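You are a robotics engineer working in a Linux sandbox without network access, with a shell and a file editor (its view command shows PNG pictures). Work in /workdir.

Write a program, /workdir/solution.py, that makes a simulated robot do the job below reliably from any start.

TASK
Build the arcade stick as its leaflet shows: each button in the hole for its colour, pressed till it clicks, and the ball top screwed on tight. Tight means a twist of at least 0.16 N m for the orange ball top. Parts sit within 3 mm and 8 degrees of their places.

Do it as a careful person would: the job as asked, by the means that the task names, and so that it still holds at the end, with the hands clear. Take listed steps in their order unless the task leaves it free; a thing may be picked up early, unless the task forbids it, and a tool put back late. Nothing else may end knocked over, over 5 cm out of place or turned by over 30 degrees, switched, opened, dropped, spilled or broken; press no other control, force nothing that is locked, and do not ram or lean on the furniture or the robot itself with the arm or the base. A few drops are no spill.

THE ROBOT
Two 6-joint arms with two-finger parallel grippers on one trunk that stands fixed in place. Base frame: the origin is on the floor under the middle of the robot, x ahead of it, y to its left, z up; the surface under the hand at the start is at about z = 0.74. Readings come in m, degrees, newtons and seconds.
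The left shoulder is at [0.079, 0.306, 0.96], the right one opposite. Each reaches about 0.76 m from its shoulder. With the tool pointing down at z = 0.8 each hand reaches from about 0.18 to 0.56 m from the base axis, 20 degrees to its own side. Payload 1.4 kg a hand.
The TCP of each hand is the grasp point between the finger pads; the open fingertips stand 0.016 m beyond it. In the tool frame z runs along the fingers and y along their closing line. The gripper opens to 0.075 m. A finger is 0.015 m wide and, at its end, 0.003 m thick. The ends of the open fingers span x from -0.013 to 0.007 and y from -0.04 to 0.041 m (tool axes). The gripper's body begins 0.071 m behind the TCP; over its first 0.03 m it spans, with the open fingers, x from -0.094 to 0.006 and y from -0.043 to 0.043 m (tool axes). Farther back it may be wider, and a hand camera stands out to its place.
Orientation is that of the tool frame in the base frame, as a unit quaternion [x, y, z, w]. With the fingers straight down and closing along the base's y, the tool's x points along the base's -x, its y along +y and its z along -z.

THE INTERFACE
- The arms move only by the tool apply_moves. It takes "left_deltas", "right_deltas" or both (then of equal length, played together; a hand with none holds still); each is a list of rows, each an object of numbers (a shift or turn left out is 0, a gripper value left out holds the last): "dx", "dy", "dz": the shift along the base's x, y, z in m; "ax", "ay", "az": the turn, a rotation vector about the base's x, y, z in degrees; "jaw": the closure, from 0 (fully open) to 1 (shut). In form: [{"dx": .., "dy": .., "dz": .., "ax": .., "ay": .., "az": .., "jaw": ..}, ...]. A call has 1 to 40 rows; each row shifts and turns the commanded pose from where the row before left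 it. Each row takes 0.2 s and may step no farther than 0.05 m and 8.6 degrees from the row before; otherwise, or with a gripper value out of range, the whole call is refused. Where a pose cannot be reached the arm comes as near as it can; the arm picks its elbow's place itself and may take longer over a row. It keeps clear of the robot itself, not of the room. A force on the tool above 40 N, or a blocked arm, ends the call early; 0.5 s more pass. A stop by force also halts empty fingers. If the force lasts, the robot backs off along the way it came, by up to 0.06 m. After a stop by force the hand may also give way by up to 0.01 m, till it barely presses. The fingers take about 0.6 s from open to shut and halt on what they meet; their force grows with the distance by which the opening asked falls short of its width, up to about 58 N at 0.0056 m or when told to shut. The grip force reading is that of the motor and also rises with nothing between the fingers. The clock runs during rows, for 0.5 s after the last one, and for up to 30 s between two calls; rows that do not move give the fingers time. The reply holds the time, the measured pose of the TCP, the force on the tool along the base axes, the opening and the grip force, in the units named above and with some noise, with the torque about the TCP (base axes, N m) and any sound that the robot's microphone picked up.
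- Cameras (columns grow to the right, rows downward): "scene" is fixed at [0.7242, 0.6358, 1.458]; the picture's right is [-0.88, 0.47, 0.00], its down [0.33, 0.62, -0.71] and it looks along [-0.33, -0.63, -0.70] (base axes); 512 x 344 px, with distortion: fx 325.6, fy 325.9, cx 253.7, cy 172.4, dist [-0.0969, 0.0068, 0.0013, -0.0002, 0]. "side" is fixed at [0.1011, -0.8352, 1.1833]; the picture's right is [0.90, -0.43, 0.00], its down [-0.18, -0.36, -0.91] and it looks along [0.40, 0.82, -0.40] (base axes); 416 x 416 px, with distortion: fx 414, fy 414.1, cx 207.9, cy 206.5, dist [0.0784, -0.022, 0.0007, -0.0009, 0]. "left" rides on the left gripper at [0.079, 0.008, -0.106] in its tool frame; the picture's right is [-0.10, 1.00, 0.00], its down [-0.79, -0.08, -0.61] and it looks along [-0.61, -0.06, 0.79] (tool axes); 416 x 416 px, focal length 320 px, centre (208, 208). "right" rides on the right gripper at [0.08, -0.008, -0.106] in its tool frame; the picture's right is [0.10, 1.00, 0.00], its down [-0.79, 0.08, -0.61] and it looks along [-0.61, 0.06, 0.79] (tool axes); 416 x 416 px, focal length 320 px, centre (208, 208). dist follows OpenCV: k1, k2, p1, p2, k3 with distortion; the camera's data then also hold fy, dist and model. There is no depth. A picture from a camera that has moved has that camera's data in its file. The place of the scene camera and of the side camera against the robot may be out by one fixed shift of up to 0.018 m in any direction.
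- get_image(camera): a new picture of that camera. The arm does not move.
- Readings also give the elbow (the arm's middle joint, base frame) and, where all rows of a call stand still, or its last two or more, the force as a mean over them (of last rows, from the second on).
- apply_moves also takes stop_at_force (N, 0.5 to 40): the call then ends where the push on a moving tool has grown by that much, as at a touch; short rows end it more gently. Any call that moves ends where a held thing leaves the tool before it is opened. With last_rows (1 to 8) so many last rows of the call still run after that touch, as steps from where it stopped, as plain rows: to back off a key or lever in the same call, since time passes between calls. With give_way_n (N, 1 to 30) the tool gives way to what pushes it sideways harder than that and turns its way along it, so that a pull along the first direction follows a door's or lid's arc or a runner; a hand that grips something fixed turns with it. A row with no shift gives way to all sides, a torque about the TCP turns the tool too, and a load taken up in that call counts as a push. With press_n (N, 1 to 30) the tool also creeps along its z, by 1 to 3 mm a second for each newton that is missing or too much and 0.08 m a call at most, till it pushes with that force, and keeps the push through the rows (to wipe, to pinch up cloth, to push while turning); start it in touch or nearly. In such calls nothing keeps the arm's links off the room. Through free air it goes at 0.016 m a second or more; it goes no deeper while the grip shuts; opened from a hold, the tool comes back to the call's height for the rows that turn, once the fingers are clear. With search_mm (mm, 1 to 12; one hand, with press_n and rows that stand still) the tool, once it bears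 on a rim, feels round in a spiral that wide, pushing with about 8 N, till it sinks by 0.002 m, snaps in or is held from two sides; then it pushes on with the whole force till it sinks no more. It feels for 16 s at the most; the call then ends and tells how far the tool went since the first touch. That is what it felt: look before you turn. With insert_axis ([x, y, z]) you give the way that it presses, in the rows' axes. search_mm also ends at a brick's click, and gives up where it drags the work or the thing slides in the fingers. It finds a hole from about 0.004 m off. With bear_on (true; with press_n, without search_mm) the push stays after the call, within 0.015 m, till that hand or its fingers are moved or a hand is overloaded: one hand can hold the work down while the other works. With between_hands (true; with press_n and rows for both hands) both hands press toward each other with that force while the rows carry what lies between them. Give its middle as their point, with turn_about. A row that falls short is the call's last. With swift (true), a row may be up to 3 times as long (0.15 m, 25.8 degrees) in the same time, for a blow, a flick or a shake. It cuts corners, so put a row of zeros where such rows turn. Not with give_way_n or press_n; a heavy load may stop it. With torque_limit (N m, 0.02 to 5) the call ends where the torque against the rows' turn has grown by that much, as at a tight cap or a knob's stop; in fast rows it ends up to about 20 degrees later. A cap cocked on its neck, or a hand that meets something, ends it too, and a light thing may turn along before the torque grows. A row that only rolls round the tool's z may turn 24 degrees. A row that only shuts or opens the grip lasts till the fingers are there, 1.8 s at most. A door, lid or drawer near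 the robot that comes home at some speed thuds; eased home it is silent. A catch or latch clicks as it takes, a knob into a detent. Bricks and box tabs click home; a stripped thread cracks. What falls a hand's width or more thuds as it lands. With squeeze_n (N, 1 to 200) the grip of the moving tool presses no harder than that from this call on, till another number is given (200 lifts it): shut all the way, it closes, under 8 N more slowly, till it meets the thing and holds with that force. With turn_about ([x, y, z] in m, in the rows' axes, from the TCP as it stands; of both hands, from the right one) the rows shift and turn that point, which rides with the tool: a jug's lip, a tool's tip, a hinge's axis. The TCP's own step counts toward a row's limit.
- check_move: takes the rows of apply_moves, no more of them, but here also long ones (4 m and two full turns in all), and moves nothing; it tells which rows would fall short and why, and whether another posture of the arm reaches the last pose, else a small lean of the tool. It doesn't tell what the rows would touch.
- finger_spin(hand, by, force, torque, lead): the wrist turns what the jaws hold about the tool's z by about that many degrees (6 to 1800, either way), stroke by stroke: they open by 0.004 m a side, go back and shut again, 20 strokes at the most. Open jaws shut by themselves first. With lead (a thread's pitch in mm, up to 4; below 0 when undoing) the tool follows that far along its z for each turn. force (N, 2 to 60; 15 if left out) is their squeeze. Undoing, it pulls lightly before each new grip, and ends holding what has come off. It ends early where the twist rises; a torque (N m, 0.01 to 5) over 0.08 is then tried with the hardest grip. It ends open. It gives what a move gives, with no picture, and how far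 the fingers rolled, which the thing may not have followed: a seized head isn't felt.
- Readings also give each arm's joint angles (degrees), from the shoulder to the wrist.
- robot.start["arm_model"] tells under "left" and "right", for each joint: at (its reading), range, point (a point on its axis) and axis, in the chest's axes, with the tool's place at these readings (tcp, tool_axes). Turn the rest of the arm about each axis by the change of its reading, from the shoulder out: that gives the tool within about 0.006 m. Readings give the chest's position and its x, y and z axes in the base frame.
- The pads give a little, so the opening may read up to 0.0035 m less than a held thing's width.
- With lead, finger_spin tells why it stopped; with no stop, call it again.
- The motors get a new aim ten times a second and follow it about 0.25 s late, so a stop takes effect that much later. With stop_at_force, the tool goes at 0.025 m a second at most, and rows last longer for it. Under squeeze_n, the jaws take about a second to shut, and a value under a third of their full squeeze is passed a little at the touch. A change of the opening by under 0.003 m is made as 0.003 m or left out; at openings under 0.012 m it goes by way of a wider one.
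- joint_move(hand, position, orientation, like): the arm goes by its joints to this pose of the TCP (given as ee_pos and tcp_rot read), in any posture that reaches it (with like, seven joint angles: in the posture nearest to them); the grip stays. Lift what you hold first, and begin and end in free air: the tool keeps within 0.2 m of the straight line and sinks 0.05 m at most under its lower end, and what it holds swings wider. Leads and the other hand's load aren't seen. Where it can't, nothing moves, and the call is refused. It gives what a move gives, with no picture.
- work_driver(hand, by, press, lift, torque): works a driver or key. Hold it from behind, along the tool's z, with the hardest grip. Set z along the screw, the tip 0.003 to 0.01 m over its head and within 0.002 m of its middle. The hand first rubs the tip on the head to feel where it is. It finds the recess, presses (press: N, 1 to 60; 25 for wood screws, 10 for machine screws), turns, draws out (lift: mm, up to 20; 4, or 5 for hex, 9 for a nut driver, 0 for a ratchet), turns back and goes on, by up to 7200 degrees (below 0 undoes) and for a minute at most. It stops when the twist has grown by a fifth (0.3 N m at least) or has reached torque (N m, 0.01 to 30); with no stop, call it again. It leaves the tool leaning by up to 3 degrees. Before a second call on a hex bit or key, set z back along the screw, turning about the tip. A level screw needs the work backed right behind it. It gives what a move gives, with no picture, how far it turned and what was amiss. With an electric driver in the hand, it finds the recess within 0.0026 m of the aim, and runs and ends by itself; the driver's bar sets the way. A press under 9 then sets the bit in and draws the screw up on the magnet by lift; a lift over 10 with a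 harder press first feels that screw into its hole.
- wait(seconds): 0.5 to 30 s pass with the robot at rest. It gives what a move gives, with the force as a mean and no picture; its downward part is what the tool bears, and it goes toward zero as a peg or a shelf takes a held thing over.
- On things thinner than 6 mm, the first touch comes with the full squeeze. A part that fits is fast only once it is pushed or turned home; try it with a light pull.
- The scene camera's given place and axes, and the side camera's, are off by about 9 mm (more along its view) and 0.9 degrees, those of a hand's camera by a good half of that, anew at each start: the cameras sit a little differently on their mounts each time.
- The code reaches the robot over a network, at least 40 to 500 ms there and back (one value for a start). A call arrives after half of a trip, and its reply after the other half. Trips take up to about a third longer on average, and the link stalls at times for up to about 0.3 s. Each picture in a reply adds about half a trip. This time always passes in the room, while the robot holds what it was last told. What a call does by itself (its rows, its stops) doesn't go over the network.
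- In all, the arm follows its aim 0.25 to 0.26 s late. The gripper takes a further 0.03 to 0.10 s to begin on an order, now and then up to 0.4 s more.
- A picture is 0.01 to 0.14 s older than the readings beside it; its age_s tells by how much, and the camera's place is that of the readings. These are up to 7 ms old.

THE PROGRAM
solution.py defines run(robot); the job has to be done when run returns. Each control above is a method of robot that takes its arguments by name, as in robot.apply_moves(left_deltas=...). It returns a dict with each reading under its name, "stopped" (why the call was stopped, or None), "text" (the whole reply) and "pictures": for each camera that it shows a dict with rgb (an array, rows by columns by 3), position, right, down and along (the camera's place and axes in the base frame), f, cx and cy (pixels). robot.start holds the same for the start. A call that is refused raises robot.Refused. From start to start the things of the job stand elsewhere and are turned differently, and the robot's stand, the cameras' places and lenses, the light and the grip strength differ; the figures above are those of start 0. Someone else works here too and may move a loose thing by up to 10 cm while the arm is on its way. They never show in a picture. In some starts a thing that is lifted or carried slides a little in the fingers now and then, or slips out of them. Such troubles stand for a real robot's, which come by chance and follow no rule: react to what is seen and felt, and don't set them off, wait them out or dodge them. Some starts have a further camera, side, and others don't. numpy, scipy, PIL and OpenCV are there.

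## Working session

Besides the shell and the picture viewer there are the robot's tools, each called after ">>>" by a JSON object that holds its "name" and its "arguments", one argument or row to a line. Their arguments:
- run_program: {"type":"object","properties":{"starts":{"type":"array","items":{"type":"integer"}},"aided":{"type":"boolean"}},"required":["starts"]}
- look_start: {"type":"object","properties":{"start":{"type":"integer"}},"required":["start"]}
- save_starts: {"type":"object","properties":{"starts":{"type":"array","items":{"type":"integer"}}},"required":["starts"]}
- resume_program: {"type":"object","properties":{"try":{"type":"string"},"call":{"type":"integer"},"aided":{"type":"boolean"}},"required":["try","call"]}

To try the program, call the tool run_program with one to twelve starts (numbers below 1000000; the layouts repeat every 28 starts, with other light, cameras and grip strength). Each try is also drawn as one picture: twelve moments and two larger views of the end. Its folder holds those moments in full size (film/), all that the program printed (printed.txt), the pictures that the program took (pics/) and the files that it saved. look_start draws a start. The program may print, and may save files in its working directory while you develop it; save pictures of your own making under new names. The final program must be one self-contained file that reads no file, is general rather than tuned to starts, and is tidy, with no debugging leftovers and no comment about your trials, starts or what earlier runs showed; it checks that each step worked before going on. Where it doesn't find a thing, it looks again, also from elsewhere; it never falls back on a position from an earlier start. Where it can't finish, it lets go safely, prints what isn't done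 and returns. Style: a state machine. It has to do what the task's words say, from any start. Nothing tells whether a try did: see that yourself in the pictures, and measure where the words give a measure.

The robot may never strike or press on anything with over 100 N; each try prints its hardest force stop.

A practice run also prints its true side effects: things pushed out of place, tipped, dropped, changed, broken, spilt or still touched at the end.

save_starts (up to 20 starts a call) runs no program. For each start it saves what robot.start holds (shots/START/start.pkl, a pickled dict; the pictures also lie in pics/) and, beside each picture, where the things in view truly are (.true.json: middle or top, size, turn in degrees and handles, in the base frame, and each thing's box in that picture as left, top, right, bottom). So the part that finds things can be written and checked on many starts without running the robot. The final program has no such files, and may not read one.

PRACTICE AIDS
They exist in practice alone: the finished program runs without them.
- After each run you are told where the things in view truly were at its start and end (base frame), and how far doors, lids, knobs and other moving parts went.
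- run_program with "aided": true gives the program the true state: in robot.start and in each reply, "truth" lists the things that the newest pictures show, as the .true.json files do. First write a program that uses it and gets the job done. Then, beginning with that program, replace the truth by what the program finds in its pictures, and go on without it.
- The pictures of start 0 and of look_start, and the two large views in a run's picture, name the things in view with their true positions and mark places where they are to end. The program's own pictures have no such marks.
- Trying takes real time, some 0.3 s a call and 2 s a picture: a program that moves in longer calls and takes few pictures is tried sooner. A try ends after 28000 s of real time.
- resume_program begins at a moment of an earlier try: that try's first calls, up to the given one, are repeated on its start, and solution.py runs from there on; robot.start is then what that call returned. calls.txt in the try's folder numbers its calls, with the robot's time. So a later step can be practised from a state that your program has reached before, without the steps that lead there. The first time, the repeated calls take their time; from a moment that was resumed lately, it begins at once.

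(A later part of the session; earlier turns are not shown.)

```bash
cd /workdir; cat src/m4_bench.py src/m4b_find.py
```

```text
# ---------------------------------------------------------------------------------------------
# The job, and what is known about the things on the table

@dataclass
class Step:
    """A step of the leaflet. Heights are those of the part's foot above the case's top."""
    name: str
    shape: Shape
    place: np.ndarray
    home: float
    rims: tuple            # the heights at which the part has to slip into or over something
    release: float         # the height at which it is let go
    care: float            # how much a leaning tool is to be avoided
    leeway: float = 0.0    # how far it stays short of home till it is pressed or screwed

    def seat(self, case, height=None):
        return case @ shift(*self.place, self.home if height is None else height)


def button_step(colour, shape, place):
    return Step(f'{colour} button', shape, place, -21 * MM, (0.0,), -10 * MM, 1.0, MM)


SHAFT_TIP, SHAFT_SHOULDER = 42 * MM, 32 * MM
STEPS = (
    [button_step(*step) for step in zip(('white', 'purple'), [SMALL_BUTTON] * 2, SMALL_HOLES)]
    + [button_step(colour, BIG_BUTTON, place) for colour, place in zip(
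        ('red', 'yellow', 'green', 'blue', 'green', 'blue', 'red', 'yellow'), BIG_HOLES)]
    + [Step('shaft cover', COVER, STICK, 0.0, (SHAFT_TIP, SHAFT_SHOULDER), 12 * MM, 4.0),
       Step('dust washer', WASHER, STICK, 0.0, (COVER.height,), 12 * MM, 4.0),
       Step('ball top', BALL, STICK, SHAFT_SHOULDER, (SHAFT_TIP,), 36 * MM, 4.0, 5 * MM),
       Step('palm rest', REST, PEGS.mean(0), 0.0, (6 * MM,), 0.0, 2.0)])
SHAPES = {step.name: step.shape for step in STEPS}


@dataclass(eq=False)
class Part:
    name: str
    shape: Shape
    guess: Guess
    studied: bool = False      # whether it has been looked at from close by where it lies

    @property
    def place(self):
        return carry(self.guess.pose, self.shape.middle[None])[0]


ARM_BASES = np.array([(0.06, 0.3), (0.06, -0.3)])
PLATFORM = block(np.eye(4), (-0.11, -0.43, 0.80), (0.165, 0.43, 0.877))
ROBOT_BODY = ([PLATFORM, drum(shift(-0.08), 0.05, 0.87, 1.6)]
              + [drum(shift(*base), 0.068, 0.87, 1.0) for base in ARM_BASES])


class Bench:
    """The case, the parts fitted to it, the loose parts and whatever else is in the way."""

    def __init__(self):
        self.case, self.fitted, self.loose = None, [], []
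        self.terrain = self.rack = None       # the rack is the washer's pose on its rails

    @property
    def steps(self):
        """The steps that are still to do."""
        return STEPS[len(self.fitted):]

    def missing(self):
        """The names of the parts that are needed and whose places are not known."""
        needed = Counter(step.name for step in self.steps)
        return list((needed - Counter(part.name for part in self.loose)).elements())

    def with_case(self, case):
        other = copy.copy(self)
        other.case = case
        return other

    def on_case(self):
        """Solids of what stands on the case."""
        solids = [drum(self.case @ shift(*STICK), 4.5 * MM, 0, SHAFT_TIP)]
        solids += [drum(self.case @ shift(*peg), 4 * MM, 0, 8 * MM) for peg in PEGS]
        return solids + [solid for step in self.fitted
                         for solid in step.shape.solids(step.seat(self.case))]

    def case_solid(self):
        return block(self.case, np.r_[-CASE_HALF, -CASE_HEIGHT], np.r_[CASE_HALF, 0])

    def things(self, without=None):
        """Solids of the things of the job."""
        solids = [solid for part in self.loose if part is not without
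                  for solid in part.shape.solids(part.guess.pose)]
        return solids if self.case is None else solids + [self.case_solid()] + self.on_case()

    def solids(self, without=None):
        return self.things(without) + ROBOT_BODY + [self.terrain] * (self.terrain is not None)


# ---------------------------------------------------------------------------------------------
# Finding the loose parts, and what else is on the table

# Colours, as log(red / green) and log(blue / green), with their spreads.
TINTS = {'red': (1.25, -0.4, 0.4, 0.4), 'yellow': (0.23, -1.7, 0.2, 0.65),
         'green': (-0.7, -0.8, 0.4, 0.4), 'blue': (-0.35, 0.55, 0.35, 0.35),
         'purple': (0.6, 0.7, 0.3, 0.4), 'orange': (0.75, -1.5, 0.2, 0.6),
         'white': (0.04, -0.1, 0.13, 0.22), 'black': (0.18, -0.28, 0.35, 0.5),
         'wood': (0.23, -0.42, 0.13, 0.22), 'brown': (0.3, -0.22, 0.2, 0.25)}
LIT_WOOD = np.array([0.24, 0, -0.37])      # the table with its sheen, as log(colour / green)

# For each kind of part: its colour, the height at which to look for it, the radius of a spot
# that it fills, and a radius beyond it (mm).
LOOKS = {**{f'{colour} button': (colour, 20, 11, 28)
            for colour in ('red', 'yellow', 'green', 'blue', 'purple', 'white')},
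         'ball top': ('orange', 20, 11, 28), 'dust washer': ('white', 11, 20, 32),
         'shaft cover': ('black', 11, 8, 24), 'palm rest': ('brown', 11, 0, 0)}

PATCH = CELL * np.moveaxis(np.mgrid[-28:29, -28:29], 0, -1)


def averaged(image, region):
    """For each cell of a map, its mean over a region of the PATCH round that cell."""
    margin = min(np.argwhere(region).min(), len(region) - 1 - np.argwhere(region).max())
    kernel = np.float32(region[margin:len(region) - margin, margin:len(region) - margin])
    return cv2.filter2D(np.float32(image), -1, kernel / kernel.sum(), borderType=cv2.BORDER_CONSTANT)


def ring(inner, outer):
    return (length(PATCH) >= inner) & (length(PATCH) <= outer)


def likeness(logs, shown, colour):
    """How much (up to 1) a map, given by the logarithms of its colours, shows a colour."""
    if colour == 'brown':
        return np.clip(logs @ [5, -10, 5], -1, 0.5)
    red, blue, red_spread, blue_spread = TINTS[colour]
    like = np.exp(-((logs[..., 0] - logs[..., 1] - red) / red_spread) ** 2
                  - ((logs[..., 2] - logs[..., 1] - blue) / blue_spread) ** 2)
    if colour in ('white', 'black'):
        light, around = logs[..., 2] if colour == 'white' else logs.max(2), ring(25 * MM, 45 * MM)
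        contrast = light - averaged(light * shown, around) / (averaged(shown, around) + 1e-4)
        like = like * np.clip(2 * contrast if colour == 'white' else -1.5 * contrast - 0.3, 0, 1)
    return like


def in_sight(view, points, bench):
    """Whether the view shows points, which the case or the robot's body may hide."""
    toward = unit(view.eye - points)
    shown = view.shows(view.project(points), 3) & (toward[..., 2] > np.sin(17 * DEG))
    points, toward, clear = points[shown], toward[shown], True
    for solid in (bench.case_solid(), PLATFORM):
        for height in solid.pose[2, 3] + solid.half[2] * np.array([-0.7, 0.2, 0.95]):
            way = np.maximum(height - points[:, 2:], 0) / toward[:, 2:]
            clear = clear & (solid.distance(points + way * toward) > 0)
    shown[shown] = clear
    return shown


def beyond_case(bench, places):
    return (abs((places - bench.case[:2, 3]) @ bench.case[:2, :2]) - CASE_HALF).max(-1)


def ground(bench, places):
    """The level of the table, or of the case's top, at places."""
    return TABLE + CASE_HEIGHT * (beyond_case(bench, places) < 0)


def colour_maps(views, bench, height, colours):
    """Maps of colours, as the views show them at a height over the ground; and where they do."""
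    points = np.dstack([MAP_POINTS, ground(bench, MAP_POINTS) + height])
    sums, total = np.zeros((len(colours),) + points.shape[:2]), np.zeros(points.shape[:2])
    for view in views:
        shown = in_sight(view, points, bench)
        image = sample(cv2.GaussianBlur(view.rgb, (0, 0), 1), view.project(points), cv2.INTER_LINEAR)
        weight = shown * (0.3 / length(points - view.eye)) ** 2
        sums += [weight * likeness(np.log(image + 8), shown, colour) for colour in colours]
        total += weight
    return dict(zip(colours, sums / (total + 0.1))), total > 0


def spot_votes(image, inner, outer):
    """How much a spot stands out against all sides."""
    sector = np.rint(bearing(PATCH) / (30 * DEG)) % 12
    sides = [averaged(image, ring(outer, outer + 14 * MM) & (sector == k)) for k in range(12)]
    return averaged(image, ring(0, inner)) - np.max(sides, 0)


def bar_votes(image, yaw):
    """How much a bar of the palm rest's size stands out against both sides."""
    local = PATCH @ turn('z', yaw)[:2, :2]
    beyond = (abs(local) - REST.half[:2]).max(-1)
    sides = [averaged(image, (beyond > 0) & (beyond < 25 * MM) & (sign * local[..., 1] > 0))
             for sign in (-1, 1)]
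    return averaged(image, beyond < 0) - np.max(sides, 0)


def likely_places(views, bench, names):
    """For each kind of part, where the views seem to show it: each a place and a yaw, the best first."""
    maps = {}
    for height in {LOOKS[name][1] for name in names}:
        colours = sorted({LOOKS[name][0] for name in names if LOOKS[name][1] == height})
        maps[height], seen = colour_maps(views, bench, height * MM, colours + ['wood'])
    floor = (maps[height]['wood'] > 0.15) | ~seen | (beyond_case(bench, MAP_POINTS) < 0)
    free = ((length(MAP_POINTS[..., None, :] - ARM_BASES).min(-1) < 0.77)
            & (abs(beyond_case(bench, MAP_POINTS)) > 6 * MM))
    for solid in bench.on_case():
        free &= solid.distance(np.dstack([MAP_POINTS, np.full(free.shape, solid.pose[2, 3])])) > 4 * MM
    holes = carry(bench.case, np.pad(np.vstack([SMALL_HOLES, BIG_HOLES]), [(0, 0), (0, 1)]))[:, :2]
    places = {}
    for name in names:
        colour, height, inner, outer = LOOKS[name]
        if inner:
            votes = spot_votes(maps[height][colour], inner * MM, outer * MM)[None]
        else:
            votes = np.array([bar_votes(maps[height][colour], yaw) for yaw in np.arange(0, 180, 5) * DEG])
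        best = votes.max(0) * free * averaged(floor, ring(30 * MM, 60 * MM))
        if colour == 'black':
            best *= length(MAP_POINTS[..., None, :] - holes).min(-1) > 26 * MM
        cells = np.argwhere((best == cv2.dilate(best, np.ones((9, 9)))) & (best > 0.12))
        places[name] = [(MAP_POINTS[i, j], votes[:, i, j].argmax() * np.pi / len(votes))
                        for i, j in cells[np.argsort(-best[tuple(cells.T)])][:12]]
    return places


def unobstructed(view, bench, points, part=None):
    """The view with those things masked that stand between it and the points of a part."""
    points = points[::len(points) // 24 + 1]
    way = points[:, None] + (view.eye - points)[:, None] * np.linspace(0.12, 1, 30)[:, None] ** 1.5
    return view.without(solid.corners() for solid in bench.things(part) + [PLATFORM]
                        if solid.distance(way).min() < 0 < solid.distance(points).mean())


def best_views(views, bench, points, count, part=None):
    """The views that show the points of a part best, taken from places apart from each other."""
    middle, chosen = points.mean(0), []
    merits = [in_sight(view, points, bench).mean() ** 2 / length(middle - view.eye) for view in views]
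    for k in np.argsort(merits)[::-1]:
        if merits[k] > max(0.3 * max(merits), 0.5) and len(chosen) < count and all(
                length(views[k].eye - view.eye) > 30 * MM for view in chosen):
            view = unobstructed(views[k], bench, points, part)
            chosen += [view] * bool(view.shows(view.project(points), 2, BY_THING).mean() > 0.5)
    return chosen


def has_colour(view, points, colour, background):
    """Whether the view shows the colour within the points, rather than that of the background."""
    inside = cv2.fillConvexPoly(0 * view.hidden, cv2.convexHull(np.int32(view.project(points))), 1)
    around = cv2.dilate(inside, np.ones((25, 25))) - inside
    inside, around = (view.rgb[mask > view.hidden] for mask in (inside, around))
    if not len(inside) or not len(around):
        return False
    logs = np.log(np.median(inside, 0) + 8)
    contrast = logs.mean() - np.log(np.percentile(around, 30) + 8)
    if colour in (background, 'black'):
        return contrast > 0 if colour == background else contrast < -0.15
    own, other = (length(logs[::2] - logs[1] - TINTS[name][:2]) for name in (colour, background))
    return own < 1.4 * other


def fit_in_views(views, shape, guess, draws):
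    """Fits a part to one view after the other; its score is then the mean over the views."""
    scores = []
    for view in views:
        blur = transfer(view.eye, guess.pose[:3, 3]) @ view.arm.doubt(view.q)
        guess = fit_part(view, shape, guess, draws, blur)
        scores.append(guess.merit)
        if max(scores) < 0.2 * len(scores):
            break
    guess.score = sum(scores) / (len(views) + 0.3)
    return guess


def resting_guesses(shape, place, yaw, level):
    """The ways in which a part may lie at a place, the usual one first."""
    levels = [level + RAILS_HEIGHT, level] if shape is WASHER and level == TABLE else [level]
    ways = [(yaw, tilt, level) for level in levels for tilt in shape.stands]
    ways += [(turned, tilt, level) for tilt in shape.lies
             for turned in np.arange(0, 180 if shape.reversible else 360, 30) * DEG]
    for turned, tilt, level in ways:
        middle = shift(*place) @ turn('z', turned) @ turn('y', tilt)
        pose = shape.resting(middle @ shift(z=-shape.height / 2), level)
        swing = 10 * DEG if tilt in shape.lies else 3 * DEG * (shape is REST)
        pivot = transfer(np.r_[place, level], pose[:3, 3])
        yield Guess(pose, pivot @ columns(6 * MM, 6 * MM, 0.5 * MM, 0, 0, swing))


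def examine(views, bench, shape, place, yaw, habit, part=None):
    """How the views show a part to lie at about a place; or None.

    habit is the edge score by which the usual way of lying is preferred to the others.
    """
    guesses = list(resting_guesses(shape, place, yaw, ground(bench, place)))
    views = best_views(views, bench, carry(guesses[0].pose, shape.hull()), 3, part)
    if not views:
        return None
    fits = [fit_in_views(views, shape, guess, 6) for guess in guesses]
    for fit in fits[1:]:
        fit.score -= habit
    return max(fits, key=lambda fit: fit.score)


def find_parts(views, bench, names, habit):
    """Looks for a loose part for each of the names, and notes on the bench those that it finds."""
    kinds = [name for name in LOOKS if name in names]
    for name, places in likely_places(views, bench, kinds).items():
        shape, count, fits = SHAPES[name], names.count(name), []
        for place, yaw in places:
            taken = [part.place for part in bench.loose] + [fit.pose[:3, 3] for fit in fits if fit.score > 0.4]
            if sum(fit.score > 0.55 for fit in fits) < count and all(
                    length(place - other[:2]) > 22 * MM for other in taken):
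                fits += filter(None, [examine(views, bench, shape, place, yaw, habit)])
        fits = sorted((fit for fit in fits if fit.score > 0.38), key=lambda fit: -fit.score)
        bench.loose += [Part(name, shape, fit, 'button' in name and fit.score > 0.5 and tilt_of(fit.pose) < DEG)
                        for fit in fits[:count]]


def find_hole(views, bench, centre, expected):
    """The direction of the hole of the ball with that centre: as the views show it, else as expected."""
    rng = np.random.default_rng(0)
    directions = unit(rng.normal(size=(6000, 3)))
    across = unit(np.cross(directions, rng.normal(size=(6000, 3))))
    rim = circle(1, 0, 8)[:, :2] @ np.stack([across, np.cross(directions, across)], 1)
    mouths = centre + BALL.middle[2] * directions
    sums, total = 0, 0.3
    for view in views:
        fit = fit_in_views([view], BALL, Guess(shift(*centre - BALL.middle), columns(MM, MM, MM, 0, 0, 0)), 1)
        places = mouths + fit.seen[:3, 3] + BALL.middle - centre
        red = np.log(cv2.GaussianBlur(view.rgb[..., 0], (0, 0), 0.8) + 8)
        inner, outer = (sample(red, view.project(places[:, None] + radius * rim), cv2.INTER_LINEAR)
                        for radius in (1.6 * MM, 5 * MM))
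        facing = (unit(view.eye - places) * directions).sum(1)
        weight = np.clip(facing - 0.3, 0, 1) * in_sight(view, places, bench) * (fit.score > 0.25)
        sums, total = sums + weight * (outer.min(1) - inner.mean(1)), total + weight
    darkness = sums / total
    if np.max(darkness) < 0.12:
        return expected
    near = directions @ directions[darkness.argmax()] > np.cos(20 * DEG)
    return unit(np.maximum(darkness - darkness.max() / 2, 0) * near @ directions)


def shows_underside(views, rest):
    """Whether the views show the palm rest's grey underside where its wooden top should be."""
    top, shares = carry(rest, REST.hull() * [0.9, 0.5, 0] + REST.height * UP), []
    for view in views:
        warmth, pixels = np.log((view.rgb[..., 0] + 8) / (view.rgb[..., 2] + 8)), view.project(top)
        shares += list(sample(warmth, pixels[None])[0][view.shows(pixels, 2)] / np.percentile(warmth, 70))
    return np.median(shares or 1) < 0.3


def along_rails(views, washer):
    """The washer's pose, turned so that its x runs along the rails on which it lies."""
    foot = shift(*washer[:2, 3], TABLE)

    def merit(yaw):
        board = foot @ turn('z', yaw) @ shift(y=-RAILS_PLACE)
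        doubt = transfer(foot[:3, 3], board[:3, 3]) @ columns(MM, MM, 0, 0, 0, 3 * DEG)
        fits = [fit_part(view, BOARD, Guess(board, doubt), draws=3) for view in views]
        return sum(fit.merit for fit in fits), np.mean([
            yaw + step_between(board, fit.pose)[5] for fit in fits])

    _, yaw = max(map(merit, np.arange(0, 360, 8) * DEG))
    return shift(*washer[:3, 3]) @ turn('z', yaw)


def case_in(view, bench):
    """The case as the view shows it between what stands on it, near where it is thought to be."""
    view = view.without(solid.corners() for solid in bench.on_case())
    return fit_case(view, Guess(bench.case, columns(MM, MM, 0, 0, 0, 0.3 * DEG)))


def fit_at_seat(view, bench, step, leeway):
    """Whether the view shows a part in its seat, at most leeway short of home; and if it rather
    shows the part hanging above that, how."""
    height = step.home + leeway / 2
    head, seat = step.shape.head, step.seat(bench.case, height)
    points = carry(seat, head.hull())
    case = case_in(view.without([points]), bench)
    if case is None or not view.shows(view.project(points), 2).mean() > 0.3:
        return False, None
    there, swing = step.seat(case.pose, height), DEG * (head is REST)
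    view = unobstructed(view, bench, points)
    play = columns(*leeway / 3 * UP + (0.6 * MM if case.matched > 40 else 1.2 * MM), 0, 0, swing / 2)
    home = fit_part(view, head, Guess(there, play), draws=4)
    raised = shift(z=(step.rims[0] - height) / 2) @ there
    tilts = transfer(carry(raised, head.middle[None])[0], raised[:3, 3]) @ columns(0, 0, 0, 5 * DEG, 5 * DEG, swing)
    slack = np.c_[columns(0.8 * MM, 0.8 * MM, (step.rims[0] - height) / 3, 0, 0, 0), tilts[:, :3 * (head is not BALL)]]
    askew = fit_part(view, head, Guess(raised, slack), draws=60)
    for fit in (home, askew):
        fit.score *= has_colour(view, carry(fit.seen, head.hull()), LOOKS[step.name][0], 'white')
    if home.score > max(0.28, askew.score - 0.12) and home.surprise < 4:
        return True, None
    askew.pose = bench.case @ invert(case.pose) @ askew.pose
    return False, askew if askew.score > 0.4 else None


def hull_of(cells):
    """The cells of the map within the convex hull of some."""
    hull = np.zeros(cells.shape, np.uint8)
    return cv2.fillConvexPoly(hull, cv2.convexHull(np.int32(np.argwhere(cells)[:, ::-1])), 1) > 0


def colour_cast(views, bench, points):
    """By how much (as logarithms) a camera's views show the wood at these points off its usual colour."""
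    logs = np.vstack([np.log(sample(view.rgb, view.project(points)[None], cv2.INTER_LINEAR)[0] + 8)
                      [in_sight(view, points, bench)] for view in views])
    return np.median(logs - logs[:, 1:2], 0) - LIT_WOOD


class Terrain:
    """Where the table is bare, and how high the things that are no part of the job may be."""

    def __init__(self, views, bench):
        points = np.dstack([MAP_POINTS, np.full(MAP_POINTS.shape[:2], TABLE + 10 * MM)])
        room = np.min([solid.distance(points) for solid in bench.things()], 0)
        known = room < 18 * MM
        self.firm = hull_of(known)         # between things that stand on it, the table is surely there
        points[..., 2] = TABLE
        casts = {arm: colour_cast([view for view in views if view.arm is arm], bench, points[self.firm][::7])
                 for arm in {view.arm for view in views}}
        wood, seen = np.zeros(known.shape), np.zeros(known.shape, bool)
        for view in views:
            view = view.without(carry(part.guess.pose, part.shape.hull()) for part in bench.loose
                                if view.frames(view.project(part.place), -40))
            shown = in_sight(view, points, bench)
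            logs = np.log(sample(view.rgb, view.project(points), cv2.INTER_LINEAR) + 8)
            shown &= logs.mean(2) > 3.2
            wood = np.maximum(wood, shown * likeness(logs - casts[view.arm], shown, 'wood'))
            seen |= shown
        labels, _ = ndimage.label(ndimage.binary_opening(ndimage.median_filter(wood, 3) > 0.4) | known)
        self.bare = labels == np.bincount(labels[known]).argmax()
        taken = ndimage.binary_opening(seen & ~self.bare & hull_of(self.bare))
        taken = ndimage.binary_propagation(taken & (room > 60 * MM), mask=taken)       # not mere shadows
        heights = taken * (25 * MM + 2 * CELL * ndimage.distance_transform_edt(taken))
        levels = np.arange(27) * 2 * CELL
        self.field = 2 * CELL * ndimage.distance_transform_edt(
            ndimage.maximum_filter(heights, 2)[::2, ::2, None] <= levels)
        self.bounds = np.r_[MAP_CORNER, TABLE] + np.outer([0, 2 * CELL], self.field.shape)

    def distance(self, points):
        cells = np.moveaxis(points - self.bounds[0], -1, 0) / (2 * CELL)
        return ndimage.map_coordinates(self.field, cells, order=1, cval=1.0) - CELL

    def is_bare(self, points):
        return ndimage.map_coordinates(self.bare, ((points[:, :2] - MAP_CORNER) / CELL).T, order=0)


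def free_places(bench, solids, needed):
    """Places spread over the bare table, near the case, with so much room round them."""
    room = CELL * ndimage.distance_transform_edt(bench.terrain.bare)
    points = np.dstack([MAP_POINTS, np.full(room.shape, TABLE + 10 * MM)])
    for solid in solids:
        room = np.minimum(room, solid.distance(points))
    reach = length(MAP_POINTS[..., None, :] - ARM_BASES).min(-1)
    merit = np.minimum(room, needed + 30 * MM) - 0.3 * abs(reach - 0.38) - 0.1 * beyond_case(bench, MAP_POINTS)
    merit[(room < needed) | (abs(reach - 0.4) > 0.2) | (MAP_POINTS[..., 0] < 0.2) | ~bench.terrain.firm] = -np.inf
    places = []
    while len(places) < 12 and merit.max() > -np.inf:
        places.append(MAP_POINTS[np.unravel_index(merit.argmax(), merit.shape)])
        merit[length(MAP_POINTS - places[-1]) < 80 * MM] = -np.inf
    return places


def spots_for(bench, part, lying):
    """Poses in which a part can be set down: standing, and if need be on its side."""
    shape, solids = part.shape, bench.solids(part)
    if bench.rack is not None:
        if shape is WASHER and not lying:
            return [bench.rack]
        solids.append(drum(bench.rack, 90 * MM, -0.1, 0.1))
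    places = free_places(bench, solids, min(length(shape.hull()[:, :2]).max(), 55 * MM) + 25 * MM)
    ways = [(place, yaw * DEG, 0.0) for place in places for yaw in range(0, 180, 20 if shape is REST else 180)]
    if lying:
        ways += [(place, yaw * DEG, tilt) for place in places[:3] for yaw in range(0, 360, 45)
                 for tilt in ((np.pi / 2,) if shape in (BALL, REST) else shape.lies)]
    spots = [shape.resting(shift(*place) @ turn('z', yaw) @ turn('y', tilt) @ shift(z=-shape.height / 2), TABLE)
             for place, yaw, tilt in ways]
    if shape is REST:
        line = np.linspace(-1, 1, 12)[:, None] * [REST.half[0], 0, 0] + REST.middle
        spots = [spot for spot in spots
                 if min(solid.distance(carry(spot, line)).min() for solid in solids) > 40 * MM
                 and bench.terrain.is_bare(carry(spot, line)).all()]
    return spots
```

```bash
cd /workdir; cat src/m0_head.py src/m3_plan.py
```

```text
"""Builds the arcade stick as its leaflet shows.

The program is a state machine (see Builder). It finds the case, calibrates the arms against
the rings printed on it, surveys the table for the parts, and then fits them in the leaflet's
order. Every part is measured before it is taken, in the hand, and once more where it sits.
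Lengths are in metres and angles in radians, unless a name or a factor says otherwise.
"""
import copy
import itertools
from collections import Counter
from dataclasses import dataclass
from functools import cached_property

import cv2
import numpy as np
from scipy import ndimage
from scipy.spatial.transform import Rotation

MM = 1e-3
DEG = np.pi / 180
UP = np.array([0.0, 0.0, 1.0])
SIDES = ('left', 'right')

# The case, in its own frame: origin in the middle of its top, x toward the buttons and
# y toward the stripes.
TABLE = 0.74
CASE_HALF = np.array([150, 100]) * MM
CASE_HEIGHT = 56 * MM
STICK = np.array([-95, 15]) * MM
SMALL_HOLES = np.array([(-125, 77), (-60, 77)]) * MM
BIG_HOLES = np.array([(-5, 22), (36, 34), (77, 34), (118, 26),
                      (-5, -20), (36, -8), (77, -8), (118, -16)]) * MM
PEGS = np.array([(-80, -74), (80, -74)]) * MM
RINGS = ([(c, 15.55 * MM) for c in SMALL_HOLES] + [(c, 18.55 * MM) for c in BIG_HOLES]
         + [(STICK, 33.65 * MM)])
STRIPES = np.array([(-30, 141, 90.3, 5), (-20, 141, 81, 3.5)]) * MM   # x from, x to, y, width


# ---------------------------------------------------------------------------------------------
# Rigid transforms, as (stacks of) 4 x 4 matrices

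def rigid(rotation, position):
    rotation, position = np.asarray(rotation, float), np.asarray(position, float)
    pose = np.zeros(np.broadcast_shapes(rotation.shape[:-2], position.shape[:-1]) + (4, 4))
    pose[..., :3, :3], pose[..., :3, 3], pose[..., 3, 3] = rotation, position, 1
    return pose


def shift(x=0.0, y=0.0, z=0.0):
    return rigid(np.eye(3), np.stack(np.broadcast_arrays(x, y, z), -1))


def turn(axis, angle):
    """A turn about the axis 'x', 'y' or 'z'."""
    i, j = {'x': (1, 2), 'y': (2, 0), 'z': (0, 1)}[axis]
    pose = np.tile(np.eye(4), np.shape(angle) + (1, 1))
    pose[..., i, i] = pose[..., j, j] = np.cos(angle)
    pose[..., j, i], pose[..., i, j] = np.sin(angle), -np.sin(angle)
    return pose


def invert(pose):
    back = np.swapaxes(pose[..., :3, :3], -1, -2)
    return rigid(back, -(back @ pose[..., :3, 3:])[..., 0])


def carry(pose, points):
    """Points (n x 3) taken along by a pose, or by each of a stack of poses."""
    return points @ np.swapaxes(pose[..., :3, :3], -1, -2) + pose[..., None, :3, 3]


def displaced(pose, step):
    """The pose, shifted by step[:3] and turned about its own origin by step[3:] (base axes)."""
    step = np.asarray(step, float)
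    spin = Rotation.from_rotvec(step[..., 3:].reshape(-1, 3)).as_matrix()
    spin = spin.reshape(step.shape[:-1] + (3, 3))
    return rigid(spin @ pose[..., :3, :3], pose[..., :3, 3] + step[..., :3])


def step_between(start, end):
    """The step for which displaced(start, step) is end."""
    spin = end[..., :3, :3] @ np.swapaxes(start[..., :3, :3], -1, -2)
    angles = Rotation.from_matrix(spin.reshape(-1, 3, 3)).as_rotvec()
    return np.concatenate([end[..., :3, 3] - start[..., :3, 3],
                           angles.reshape(spin.shape[:-1])], -1)


def length(vectors):
    return np.linalg.norm(vectors, axis=-1)


def unit(vectors):
    return vectors / (length(vectors)[..., None] + 1e-12)


def tilt_of(pose):
    """The angle between a pose's z and the vertical."""
    return np.arccos(np.clip(pose[..., 2, 2], -1, 1))


def bearing(vector):
    return np.arctan2(vector[..., 1], vector[..., 0])


def wrap(angle):
    return (angle + np.pi) % (2 * np.pi) - np.pi


def cross_matrix(v):
    return np.array([[0, -v[2], v[1]], [v[2], 0, -v[0]], [-v[1], v[0], 0]])


def transfer(source, target):
    """Maps a step about the point source to the same motion as a step about the point target."""
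    matrix = np.eye(6)
    matrix[:3, 3:] = -cross_matrix(np.asarray(target) - source)
    return matrix


def columns(*spreads):
    """Steps (as columns) along and about the base's axes, one for each spread that is not zero."""
    return np.diag(spreads)[:, np.nonzero(spreads)[0]]


@dataclass
class Guess:
    """A pose, with the steps (as columns; one standard deviation each) by which it may be off."""
    pose: np.ndarray
    doubt: np.ndarray

    def carried(self, pose):
        return Guess(pose @ self.pose, np.kron(np.eye(2), pose[:3, :3]) @ self.doubt)

    def widened(self, *doubts):
        vectors, values, _ = np.linalg.svd(np.hstack((self.doubt,) + doubts), full_matrices=False)
        return Guess(self.pose, (vectors * values)[:, values > 1e-7])


FINGERS_DOWN = turn('y', np.pi)


def tool_pose(position, heading, pitch):
    """The tool, with its fingers leaning by pitch from straight down toward the heading."""
    return rigid(np.eye(3), position) @ turn('z', heading) @ turn('y', -pitch) @ FINGERS_DOWN


@dataclass
class Solid:
    """A box (three half sizes) or a drum along z (radius, half height) round its pose's origin."""
    pose: np.ndarray
    half: tuple

    def distance(self, points):
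        local = abs((points - self.pose[:3, 3]) @ self.pose[:3, :3])
        if len(self.half) == 2:
            local = np.stack([np.hypot(local[..., 0], local[..., 1]), local[..., 2]], -1)
        beyond = local - self.half
        return length(np.maximum(beyond, 0)) + np.minimum(beyond.max(-1), 0)

    def corners(self):
        if len(self.half) == 3:
            return carry(self.pose, box_corners(np.negative(self.half), self.half))
        radius, height = self.half
        return carry(self.pose, np.vstack([circle(radius, z, 16) for z in (-height, height)]))

    @cached_property
    def bounds(self):
        return np.array([self.corners().min(0), self.corners().max(0)])


def box_corners(low, high):
    return np.array(list(itertools.product(*zip(low, high))), float)


def circle(radius, height, count):
    angle = np.linspace(0, 2 * np.pi, count, endpoint=False)
    return np.c_[radius * np.cos(angle), radius * np.sin(angle), np.full(count, height)]


def drum(pose, radius, low, high):
    return Solid(pose @ shift(z=(low + high) / 2), (radius, (high - low) / 2))


def block(pose, low, high):
    low, high = np.array(low), np.array(high)
    return Solid(pose @ shift(*(low + high) / 2), tuple((high - low) / 2))


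# ---------------------------------------------------------------------------------------------
# Keeping clear of things

def finger_surface():
    """Points on a finger (mm), each with the room that it needs."""
    points = []
    for z in (16, 10, 3, -5, -14, -24, -36, -50, -64):
        far = np.interp(z, (-70, -20, 10, 16), (-64, -30.3, -11, -7))
        thick = np.interp(z, (-50, -28, -16, 8, 16), (23, 14.5, 8.6, 3.8, 3))
        room = np.interp(z, (-50, 3), (5, 0))
        for t in np.linspace(0, 1, int((6.5 - far) / (7 + room * 2)) + 2):
            x = 6.5 + t * (far - 6.5)
            points.append((x, thick + t * (min(thick, 6) - thick), z, room))
            if t in (0, 1):
                points.append((x, 0, z, room))
    return np.array(points)


FINGER_SURFACE = finger_surface()
FINGER_ROOM = 12 * MM      # by which the fingers open wider than a part
BODY_BALLS = np.array([(x, y, -94, 33) for x in (-72, -44, -16) for y in (-28, 28)]
                      + [(-44, 0, -135, 55), (20, 0, -120, 14), (45, 0, -116, 12), (62, 0, -112, 11)]) * MM


def hand_balls(arm, opening):
    """Balls (x, y, z, radius) in the tool's frame that cover the hand and its camera."""
    fingers = [np.c_[points, FINGER_SURFACE[:, 3] * MM]
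               for points in finger_points(FINGER_SURFACE[:, :3], opening)]
    return np.vstack(fingers + [BODY_BALLS, np.r_[arm.given_mount[:3, 3], 11 * MM]])


def link_balls(arm, q):
    """Balls along the forearm and the wrist, for a stack of joint readings."""
    elbow, forearm, wrist = np.moveaxis(arm.chain.joint_places(q), -2, 0)
    places = np.stack([elbow + t * (forearm - elbow) for t in np.linspace(0, 1, 5)] + [wrist], -2)
    return places, np.full(6, 55 * MM)


def clearance(arm, q, balls, solids, limit=20 * MM):
    """For each of a stack of joint readings, the least room between arm and things, up to limit."""
    links, link_radii = link_balls(arm, q)
    points = np.concatenate([carry(arm.true_pose(q), balls[:, :3]), links], 1).reshape(-1, 3)
    radii = np.tile(np.r_[balls[:, 3], link_radii], len(q))
    room = np.minimum(points[:, 2] - radii - TABLE, limit)
    low, high = (points.T.astype(np.float32, 'C') + np.float32(sign * (radii + limit)) for sign in (-1, 1))
    lowest, highest = low.min(1, initial=np.inf), high.max(1, initial=-np.inf)
    for solid in solids:
        first, last = np.float32(solid.bounds)
        if (lowest < last).all() and (highest > first).all():
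            near = np.flatnonzero(((low < last[:, None]) & (high > first[:, None])).all(0))
            room[near] = np.minimum(room[near], solid.distance(points[near]) - radii[near])
    return room.reshape(len(q), len(balls) + len(link_radii)).min(1)


def apart(first, last):
    """How far the hand moves, at the most, between joint readings."""
    return abs(last - first) @ [0.6, 0.6, 0.4, 0.25, 0.2, 0.12]


def between(first, last, spacing):
    """Joint readings from first (left out) to last, no farther apart than spacing."""
    return np.linspace(first, last, int(apart(first, last) / spacing) + 2)[1:]


def detours(arm, q):
    """Joint readings by which a path may leave q: lifted, high up, then ever farther at random."""
    pose = arm.true_pose(q)
    outward = unit((pose[:3, 3] - arm.chain.base) * [1, 1, 0])
    lifts = np.array([(40, 0), (40, 40), (80, 20), (80, 80), (0, 60), (130, 130)]) * MM
    high = tool_pose(arm.chain.base + 0.3 * outward + UP, bearing(outward), 10 * DEG)
    steps = np.random.default_rng(0).normal(np.r_[0.7 * UP, 0, 0, 0], 1, (50, 6))
    steps *= np.repeat([60 * MM, 15 * DEG], 3) * np.linspace(0.3, 1.5, len(steps))[:, None]
    return arm.joints_for(np.array([*rigid(np.eye(3), lifts @ [UP, -outward]) @ pose, high,
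                                    *displaced(pose, steps)]))


def find_path(arm, start, goal, balls, solids, margin):
    """Joint readings that lead from start to goal, clear of all things by the margin; or None."""
    ends = np.array([start, goal])
    spare = clearance(arm, ends, balls, solids) - 1.5 * MM

    def free(first, last):
        steps = between(first, last, 12 * MM)
        needed = (spare + apart(steps[:, None], ends) / 8).min(1, initial=margin)
        return (clearance(arm, steps, balls, solids) >= needed).all()

    def route_to(q, routes):
        nearest = sorted(routes, key=lambda route: apart(route[-1], q))[:4]
        return next((route for route in nearest if free(route[-1], q)), None)

    def corners():
        trees = [[start]], [[goal]]
        for pair in zip(detours(arm, start), detours(arm, goal)):
            for k, q in enumerate(pair):
                if arm.slack(q) > DEG and (own := route_to(q, trees[k])):
                    trees[k].append(own + [q])
                    if other := route_to(q, trees[1 - k]):
                        return (own + [q] + other[::-1])[::1 - 2 * k]
        return None

    route = [start, goal] if free(start, goal) else corners()
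    if route is None:
        return None
    path = []
    while len(route) > 1:
        skip = next((k for k in range(len(route) - 1, 1, -1) if free(route[0], route[k])), 1)
        path += list(between(route[0], route[skip], 2.5 * margin))
        route = route[skip:]


def vantages(arm, balls, solids, target, nearest, count, seed):
    """Tool poses, unlike each other, from which the camera sees the target from close by."""
    rng, n = np.random.default_rng(seed), 4000
    headings = bearing(target - arm.chain.base) + rng.uniform(-80, 80, n) * DEG
    tools = (tool_pose(np.zeros(3), headings, rng.uniform(-35, 40, n) * DEG)
             @ turn('x', rng.uniform(-15, 15, n) * DEG))
    cameras, distances = tools @ arm.mount(), nearest + rng.uniform(0, 0.6, n) ** 2
    aims = unit(cameras[:, :3, 2] - 0.3 * cameras[:, :3, 1])
    tools[:, :3, 3] = (target + rng.normal(size=(n, 3)) * [1, 1, 0] * distances[:, None] / 10
                       - aims * distances[:, None] - cameras[:, :3, 3])
    q = arm.joints_for(tools)
    good = np.flatnonzero((arm.slack(q) > 4 * DEG) & (aims[:, 2] < -0.4))
    nearest_first, good = good[np.argsort(distances[good])], []
    for batch in np.array_split(nearest_first, len(nearest_first) // 400 + 1) if len(nearest_first) else []:
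        batch = batch[clearance(arm, q[batch], balls, solids, 40 * MM) > 35 * MM]
        rays = target - aims[batch, None] * np.linspace(35 * MM, distances[batch], 10).T[..., None]
        good += list(batch[np.min([solid.distance(rays) for solid in solids], (0, 2)) > 0])
        if len(good) > 120:
            break
    if not good:
        return []
    q = q[good] * [3, 2, 2, 1, 1.5, 0.7]
    chosen = [length(q - q.mean(0)).argmin()]
    while len(chosen) < min(count, len(q)):
        chosen.append(length(q[:, None] - q[chosen]).min(1).argmax())
    return list(tools[good][chosen])


# ---------------------------------------------------------------------------------------------
# Choosing how to move a part

HOVER = 50 * MM
TRANSFER_COST = 5.0
HEADING_STEP = 4 * DEG


def on_table(pose):
    return pose[..., 2, 3] < TABLE + CASE_HEIGHT - 12 * MM


def on_rails(washer):
    return abs(washer[2, 3] - TABLE - RAILS_HEIGHT) < 6 * MM


def way_up(tool):
    """The direction in which the hand comes to a part and leaves: over the case, straight up."""
    return unit(UP - tool[..., :3, 2] * on_table(tool)[..., None])


def posture_costs(arm, tools, opening, solids, care=0.0):
    """What speaks against each of a stack of tool poses; care is the extra weight of their lean."""
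    costs = np.full(len(tools), np.inf)
    index = np.flatnonzero(tilt_of(tools) > np.pi - 64 * DEG)
    if len(index):
        index = index[arm.slack(arm.joints_for(tools[index])) > DEG]
    if not len(index):
        return costs
    rises = way_up(tools[index]) * np.array([0, 0.4, 1])[:, None, None] * HOVER
    q = arm.joints_for(rigid(np.eye(3), rises) @ tools[index])
    slack = arm.slack(q).min(0)
    room = clearance(arm, q.reshape(-1, 6), hand_balls(arm, opening), solids, 12 * MM).reshape(3, -1).min(0)
    lean = np.pi - tilt_of(tools[index])
    costs[index] = (9 * np.maximum(1 - slack / (9 * DEG), 0) ** 4 + 8 * (1 - room / (12 * MM)) ** 2
                    + (lean / (40 * DEG)) ** 2 + care * (lean / (30 * DEG)) ** 2
                    + ((q[0, :, 4] - np.pi / 2) / (45 * DEG)) ** 2 + (q[0, :, 5] / (100 * DEG)) ** 2
                    + np.where((room < -0.5 * MM) | (slack < 0), np.inf, 0))
    for pose in arm.shunned:
        costs += 6 * (length(step_between(pose, tools) / np.repeat([30 * MM, 20 * DEG], 3)) < 1)
    return costs


def holding_costs(arm, shape, pose, solids, care=0.0):
    """For each grasp, what speaks against holding a part so at this pose, and the tool's pose."""
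    racked = shape is WASHER and on_rails(pose)
    if isinstance(shape, Turned) and not racked:
        favoured = UP if 45 * DEG < tilt_of(pose) < 135 * DEG else pose[:3, 3] - arm.chain.base
        pose = pose @ turn('z', bearing(favoured @ pose[:3, :3]))
    slants = shape.slants if on_table(pose) else np.zeros(1)
    slanted = shift(*shape.middle) @ turn('x', slants) @ shift(*-shape.middle)
    tools = ((pose @ shape.likes)[:, None] @ slanted).reshape(-1, 1, 4, 4) @ shape.grasps
    costs = posture_costs(arm, tools.reshape(-1, 4, 4), shape.width + FINGER_ROOM, solids, care)
    costs = costs.reshape(tools.shape[:2]) + np.tile(abs(slants) / (2 * DEG), len(shape.likes))[:, None]
    if racked:         # the pads must not pinch the rails' corners along with the washer
        costs += np.maximum(abs(tools[..., :2, 1] @ pose[:2, :2]) @ RAILS_HALF - 16 * MM, 0) / (0.2 * MM)
    best = costs.argmin(0), np.arange(len(shape.grasps))
    return costs[best], tools[best]


def grasp_costs(arm, shape):
    """What speaks against each grasp, wherever the part is."""
    balls = hand_balls(arm, shape.width + FINGER_ROOM)
    room = [solid.distance(carry(shape.grasps, balls[:, :3])) - balls[:, 3] for solid in shape.solids(np.eye(4))]
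    return np.where(np.min(room, (0, 2)) > 0, shape.grasp_costs, np.inf)


@dataclass
class Transfer:
    """One arm takes a part with the tool at a pose, and brings it to a spot or else to its seat."""
    cost: float
    arm: Arm
    take: np.ndarray
    spot: np.ndarray


def plan_transfer(arms, step, pose, seat, find_spots, solids, direct=True):
    """The first transfer on the cheapest way from where a part is to its seat.

    The way may lead over spots: poses at which the part is set down and taken anew. Unless
    direct is true, it has to lead over one at which the part stands upright.
    """
    shape = step.shape

    def options(pose, care=0.0):
        costs, tools = zip(*(holding_costs(arm, shape, pose, solids, care) for arm in arms))
        return np.concatenate(costs), np.concatenate(tools)

    taking, takes = options(pose)
    grasping = np.concatenate([grasp_costs(arm, shape) for arm in arms])
    seating = options(seat, step.care)[0] + grasping
    onward, goals = seating + (0 if direct else np.inf), np.full(len(seating), -1)
    spots = find_spots() if (taking + onward).min() > taking.min() + seating.min() + TRANSFER_COST + 1 else []
    if spots:
        resting = np.array([options(spot)[0] for spot in spots])
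        trusted = np.array([[direct or tilt_of(spot) < DEG] for spot in spots])
        for _ in range(3):
            remaining = (resting + np.where(trusted, np.minimum(seating, onward), onward)).min(1)
            by_spot = resting + grasping + TRANSFER_COST + remaining[:, None]
            better = by_spot.min(0) < onward
            onward[better], goals[better] = by_spot.min(0)[better], by_spot.argmin(0)[better]
    k = (taking + onward).argmin()
    return Transfer(taking[k] + onward[k], arms[k // len(shape.grasps)], takes[k],
                    spots[goals[k]] if goals[k] >= 0 else None)


def plan_delivery(arm, part, goals, solids, care=0.0):
    """The best pose of the tool at which the part that it holds is at one of the goals; or None."""
    likes = part.shape.likes
    if isinstance(part.shape, Turned):
        likes = (likes[:, None] @ turn('z', np.arange(5) * 3 * DEG)).reshape(-1, 4, 4)
    tools = (np.reshape(goals, (-1, 1, 4, 4)) @ likes @ invert(part.guess.pose)).reshape(-1, 4, 4)
    costs = posture_costs(arm, tools, part.shape.width + FINGER_ROOM, solids, care)
    return tools[costs.argmin()] if np.isfinite(costs).any() else None


def tools_about(arm, point, beyond, pitches):
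    """Tool poses (pitches x headings, clockwise) that have a point so far beyond their TCP."""
    headings = bearing(point - arm.chain.base) + np.arange(27, -28, -1) * HEADING_STEP
    return tool_pose(point, headings, np.array(pitches)[:, None] * DEG) @ shift(z=-beyond)


def plan_touch(arms, point, beyond, opening, solids):
    """The arm and the tool's pose, as upright as may be, with which to get at a point; or None.

    The first of the arms is preferred.
    """
    plans = []
    for arm in arms:
        tools = tools_about(arm, point, beyond, range(-30, 61, 5))[:, ::3].reshape(-1, 4, 4)
        costs = posture_costs(arm, tools, opening, solids, care=2) + 2 * (arm is not arms[0])
        plans += [(costs.min(), arm, tools[costs.argmin()])] * bool(np.isfinite(costs).any())
    return min(plans, key=lambda plan: plan[0])[1:] if plans else None


def plan_stroke(arms, centre, opening, solids):
    """The arm and the tool's poses for the best clockwise stroke round a ball; or None."""
    plans = []
    for arm in arms:
        for tools in tools_about(arm, centre, 7 * MM, range(-12, 50, 6)):
            costs = posture_costs(arm, tools, opening, solids)
            runs, _ = ndimage.label(costs < 5.5)
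            run = runs == np.bincount(runs, runs > 0).argmax()
            if runs.any() and run.sum() > 8:
                plans.append((min(run.sum(), 40) / (2 + costs[run].mean()), arm, tools[run][-40:]))
    return max(plans, key=lambda plan: plan[0])[1:] if plans else None


def dragged(case, way):
    """About where the case ends when it is slid over the table by its shaft."""
    for _ in range(8):
        lever = case[:3, :2] @ STICK
        spin = np.cross(lever, way / 8) / (0.125 ** 2 + lever @ lever)
        case = displaced(case, np.r_[way / 8 - np.cross(spin, lever), spin])
    return case
```

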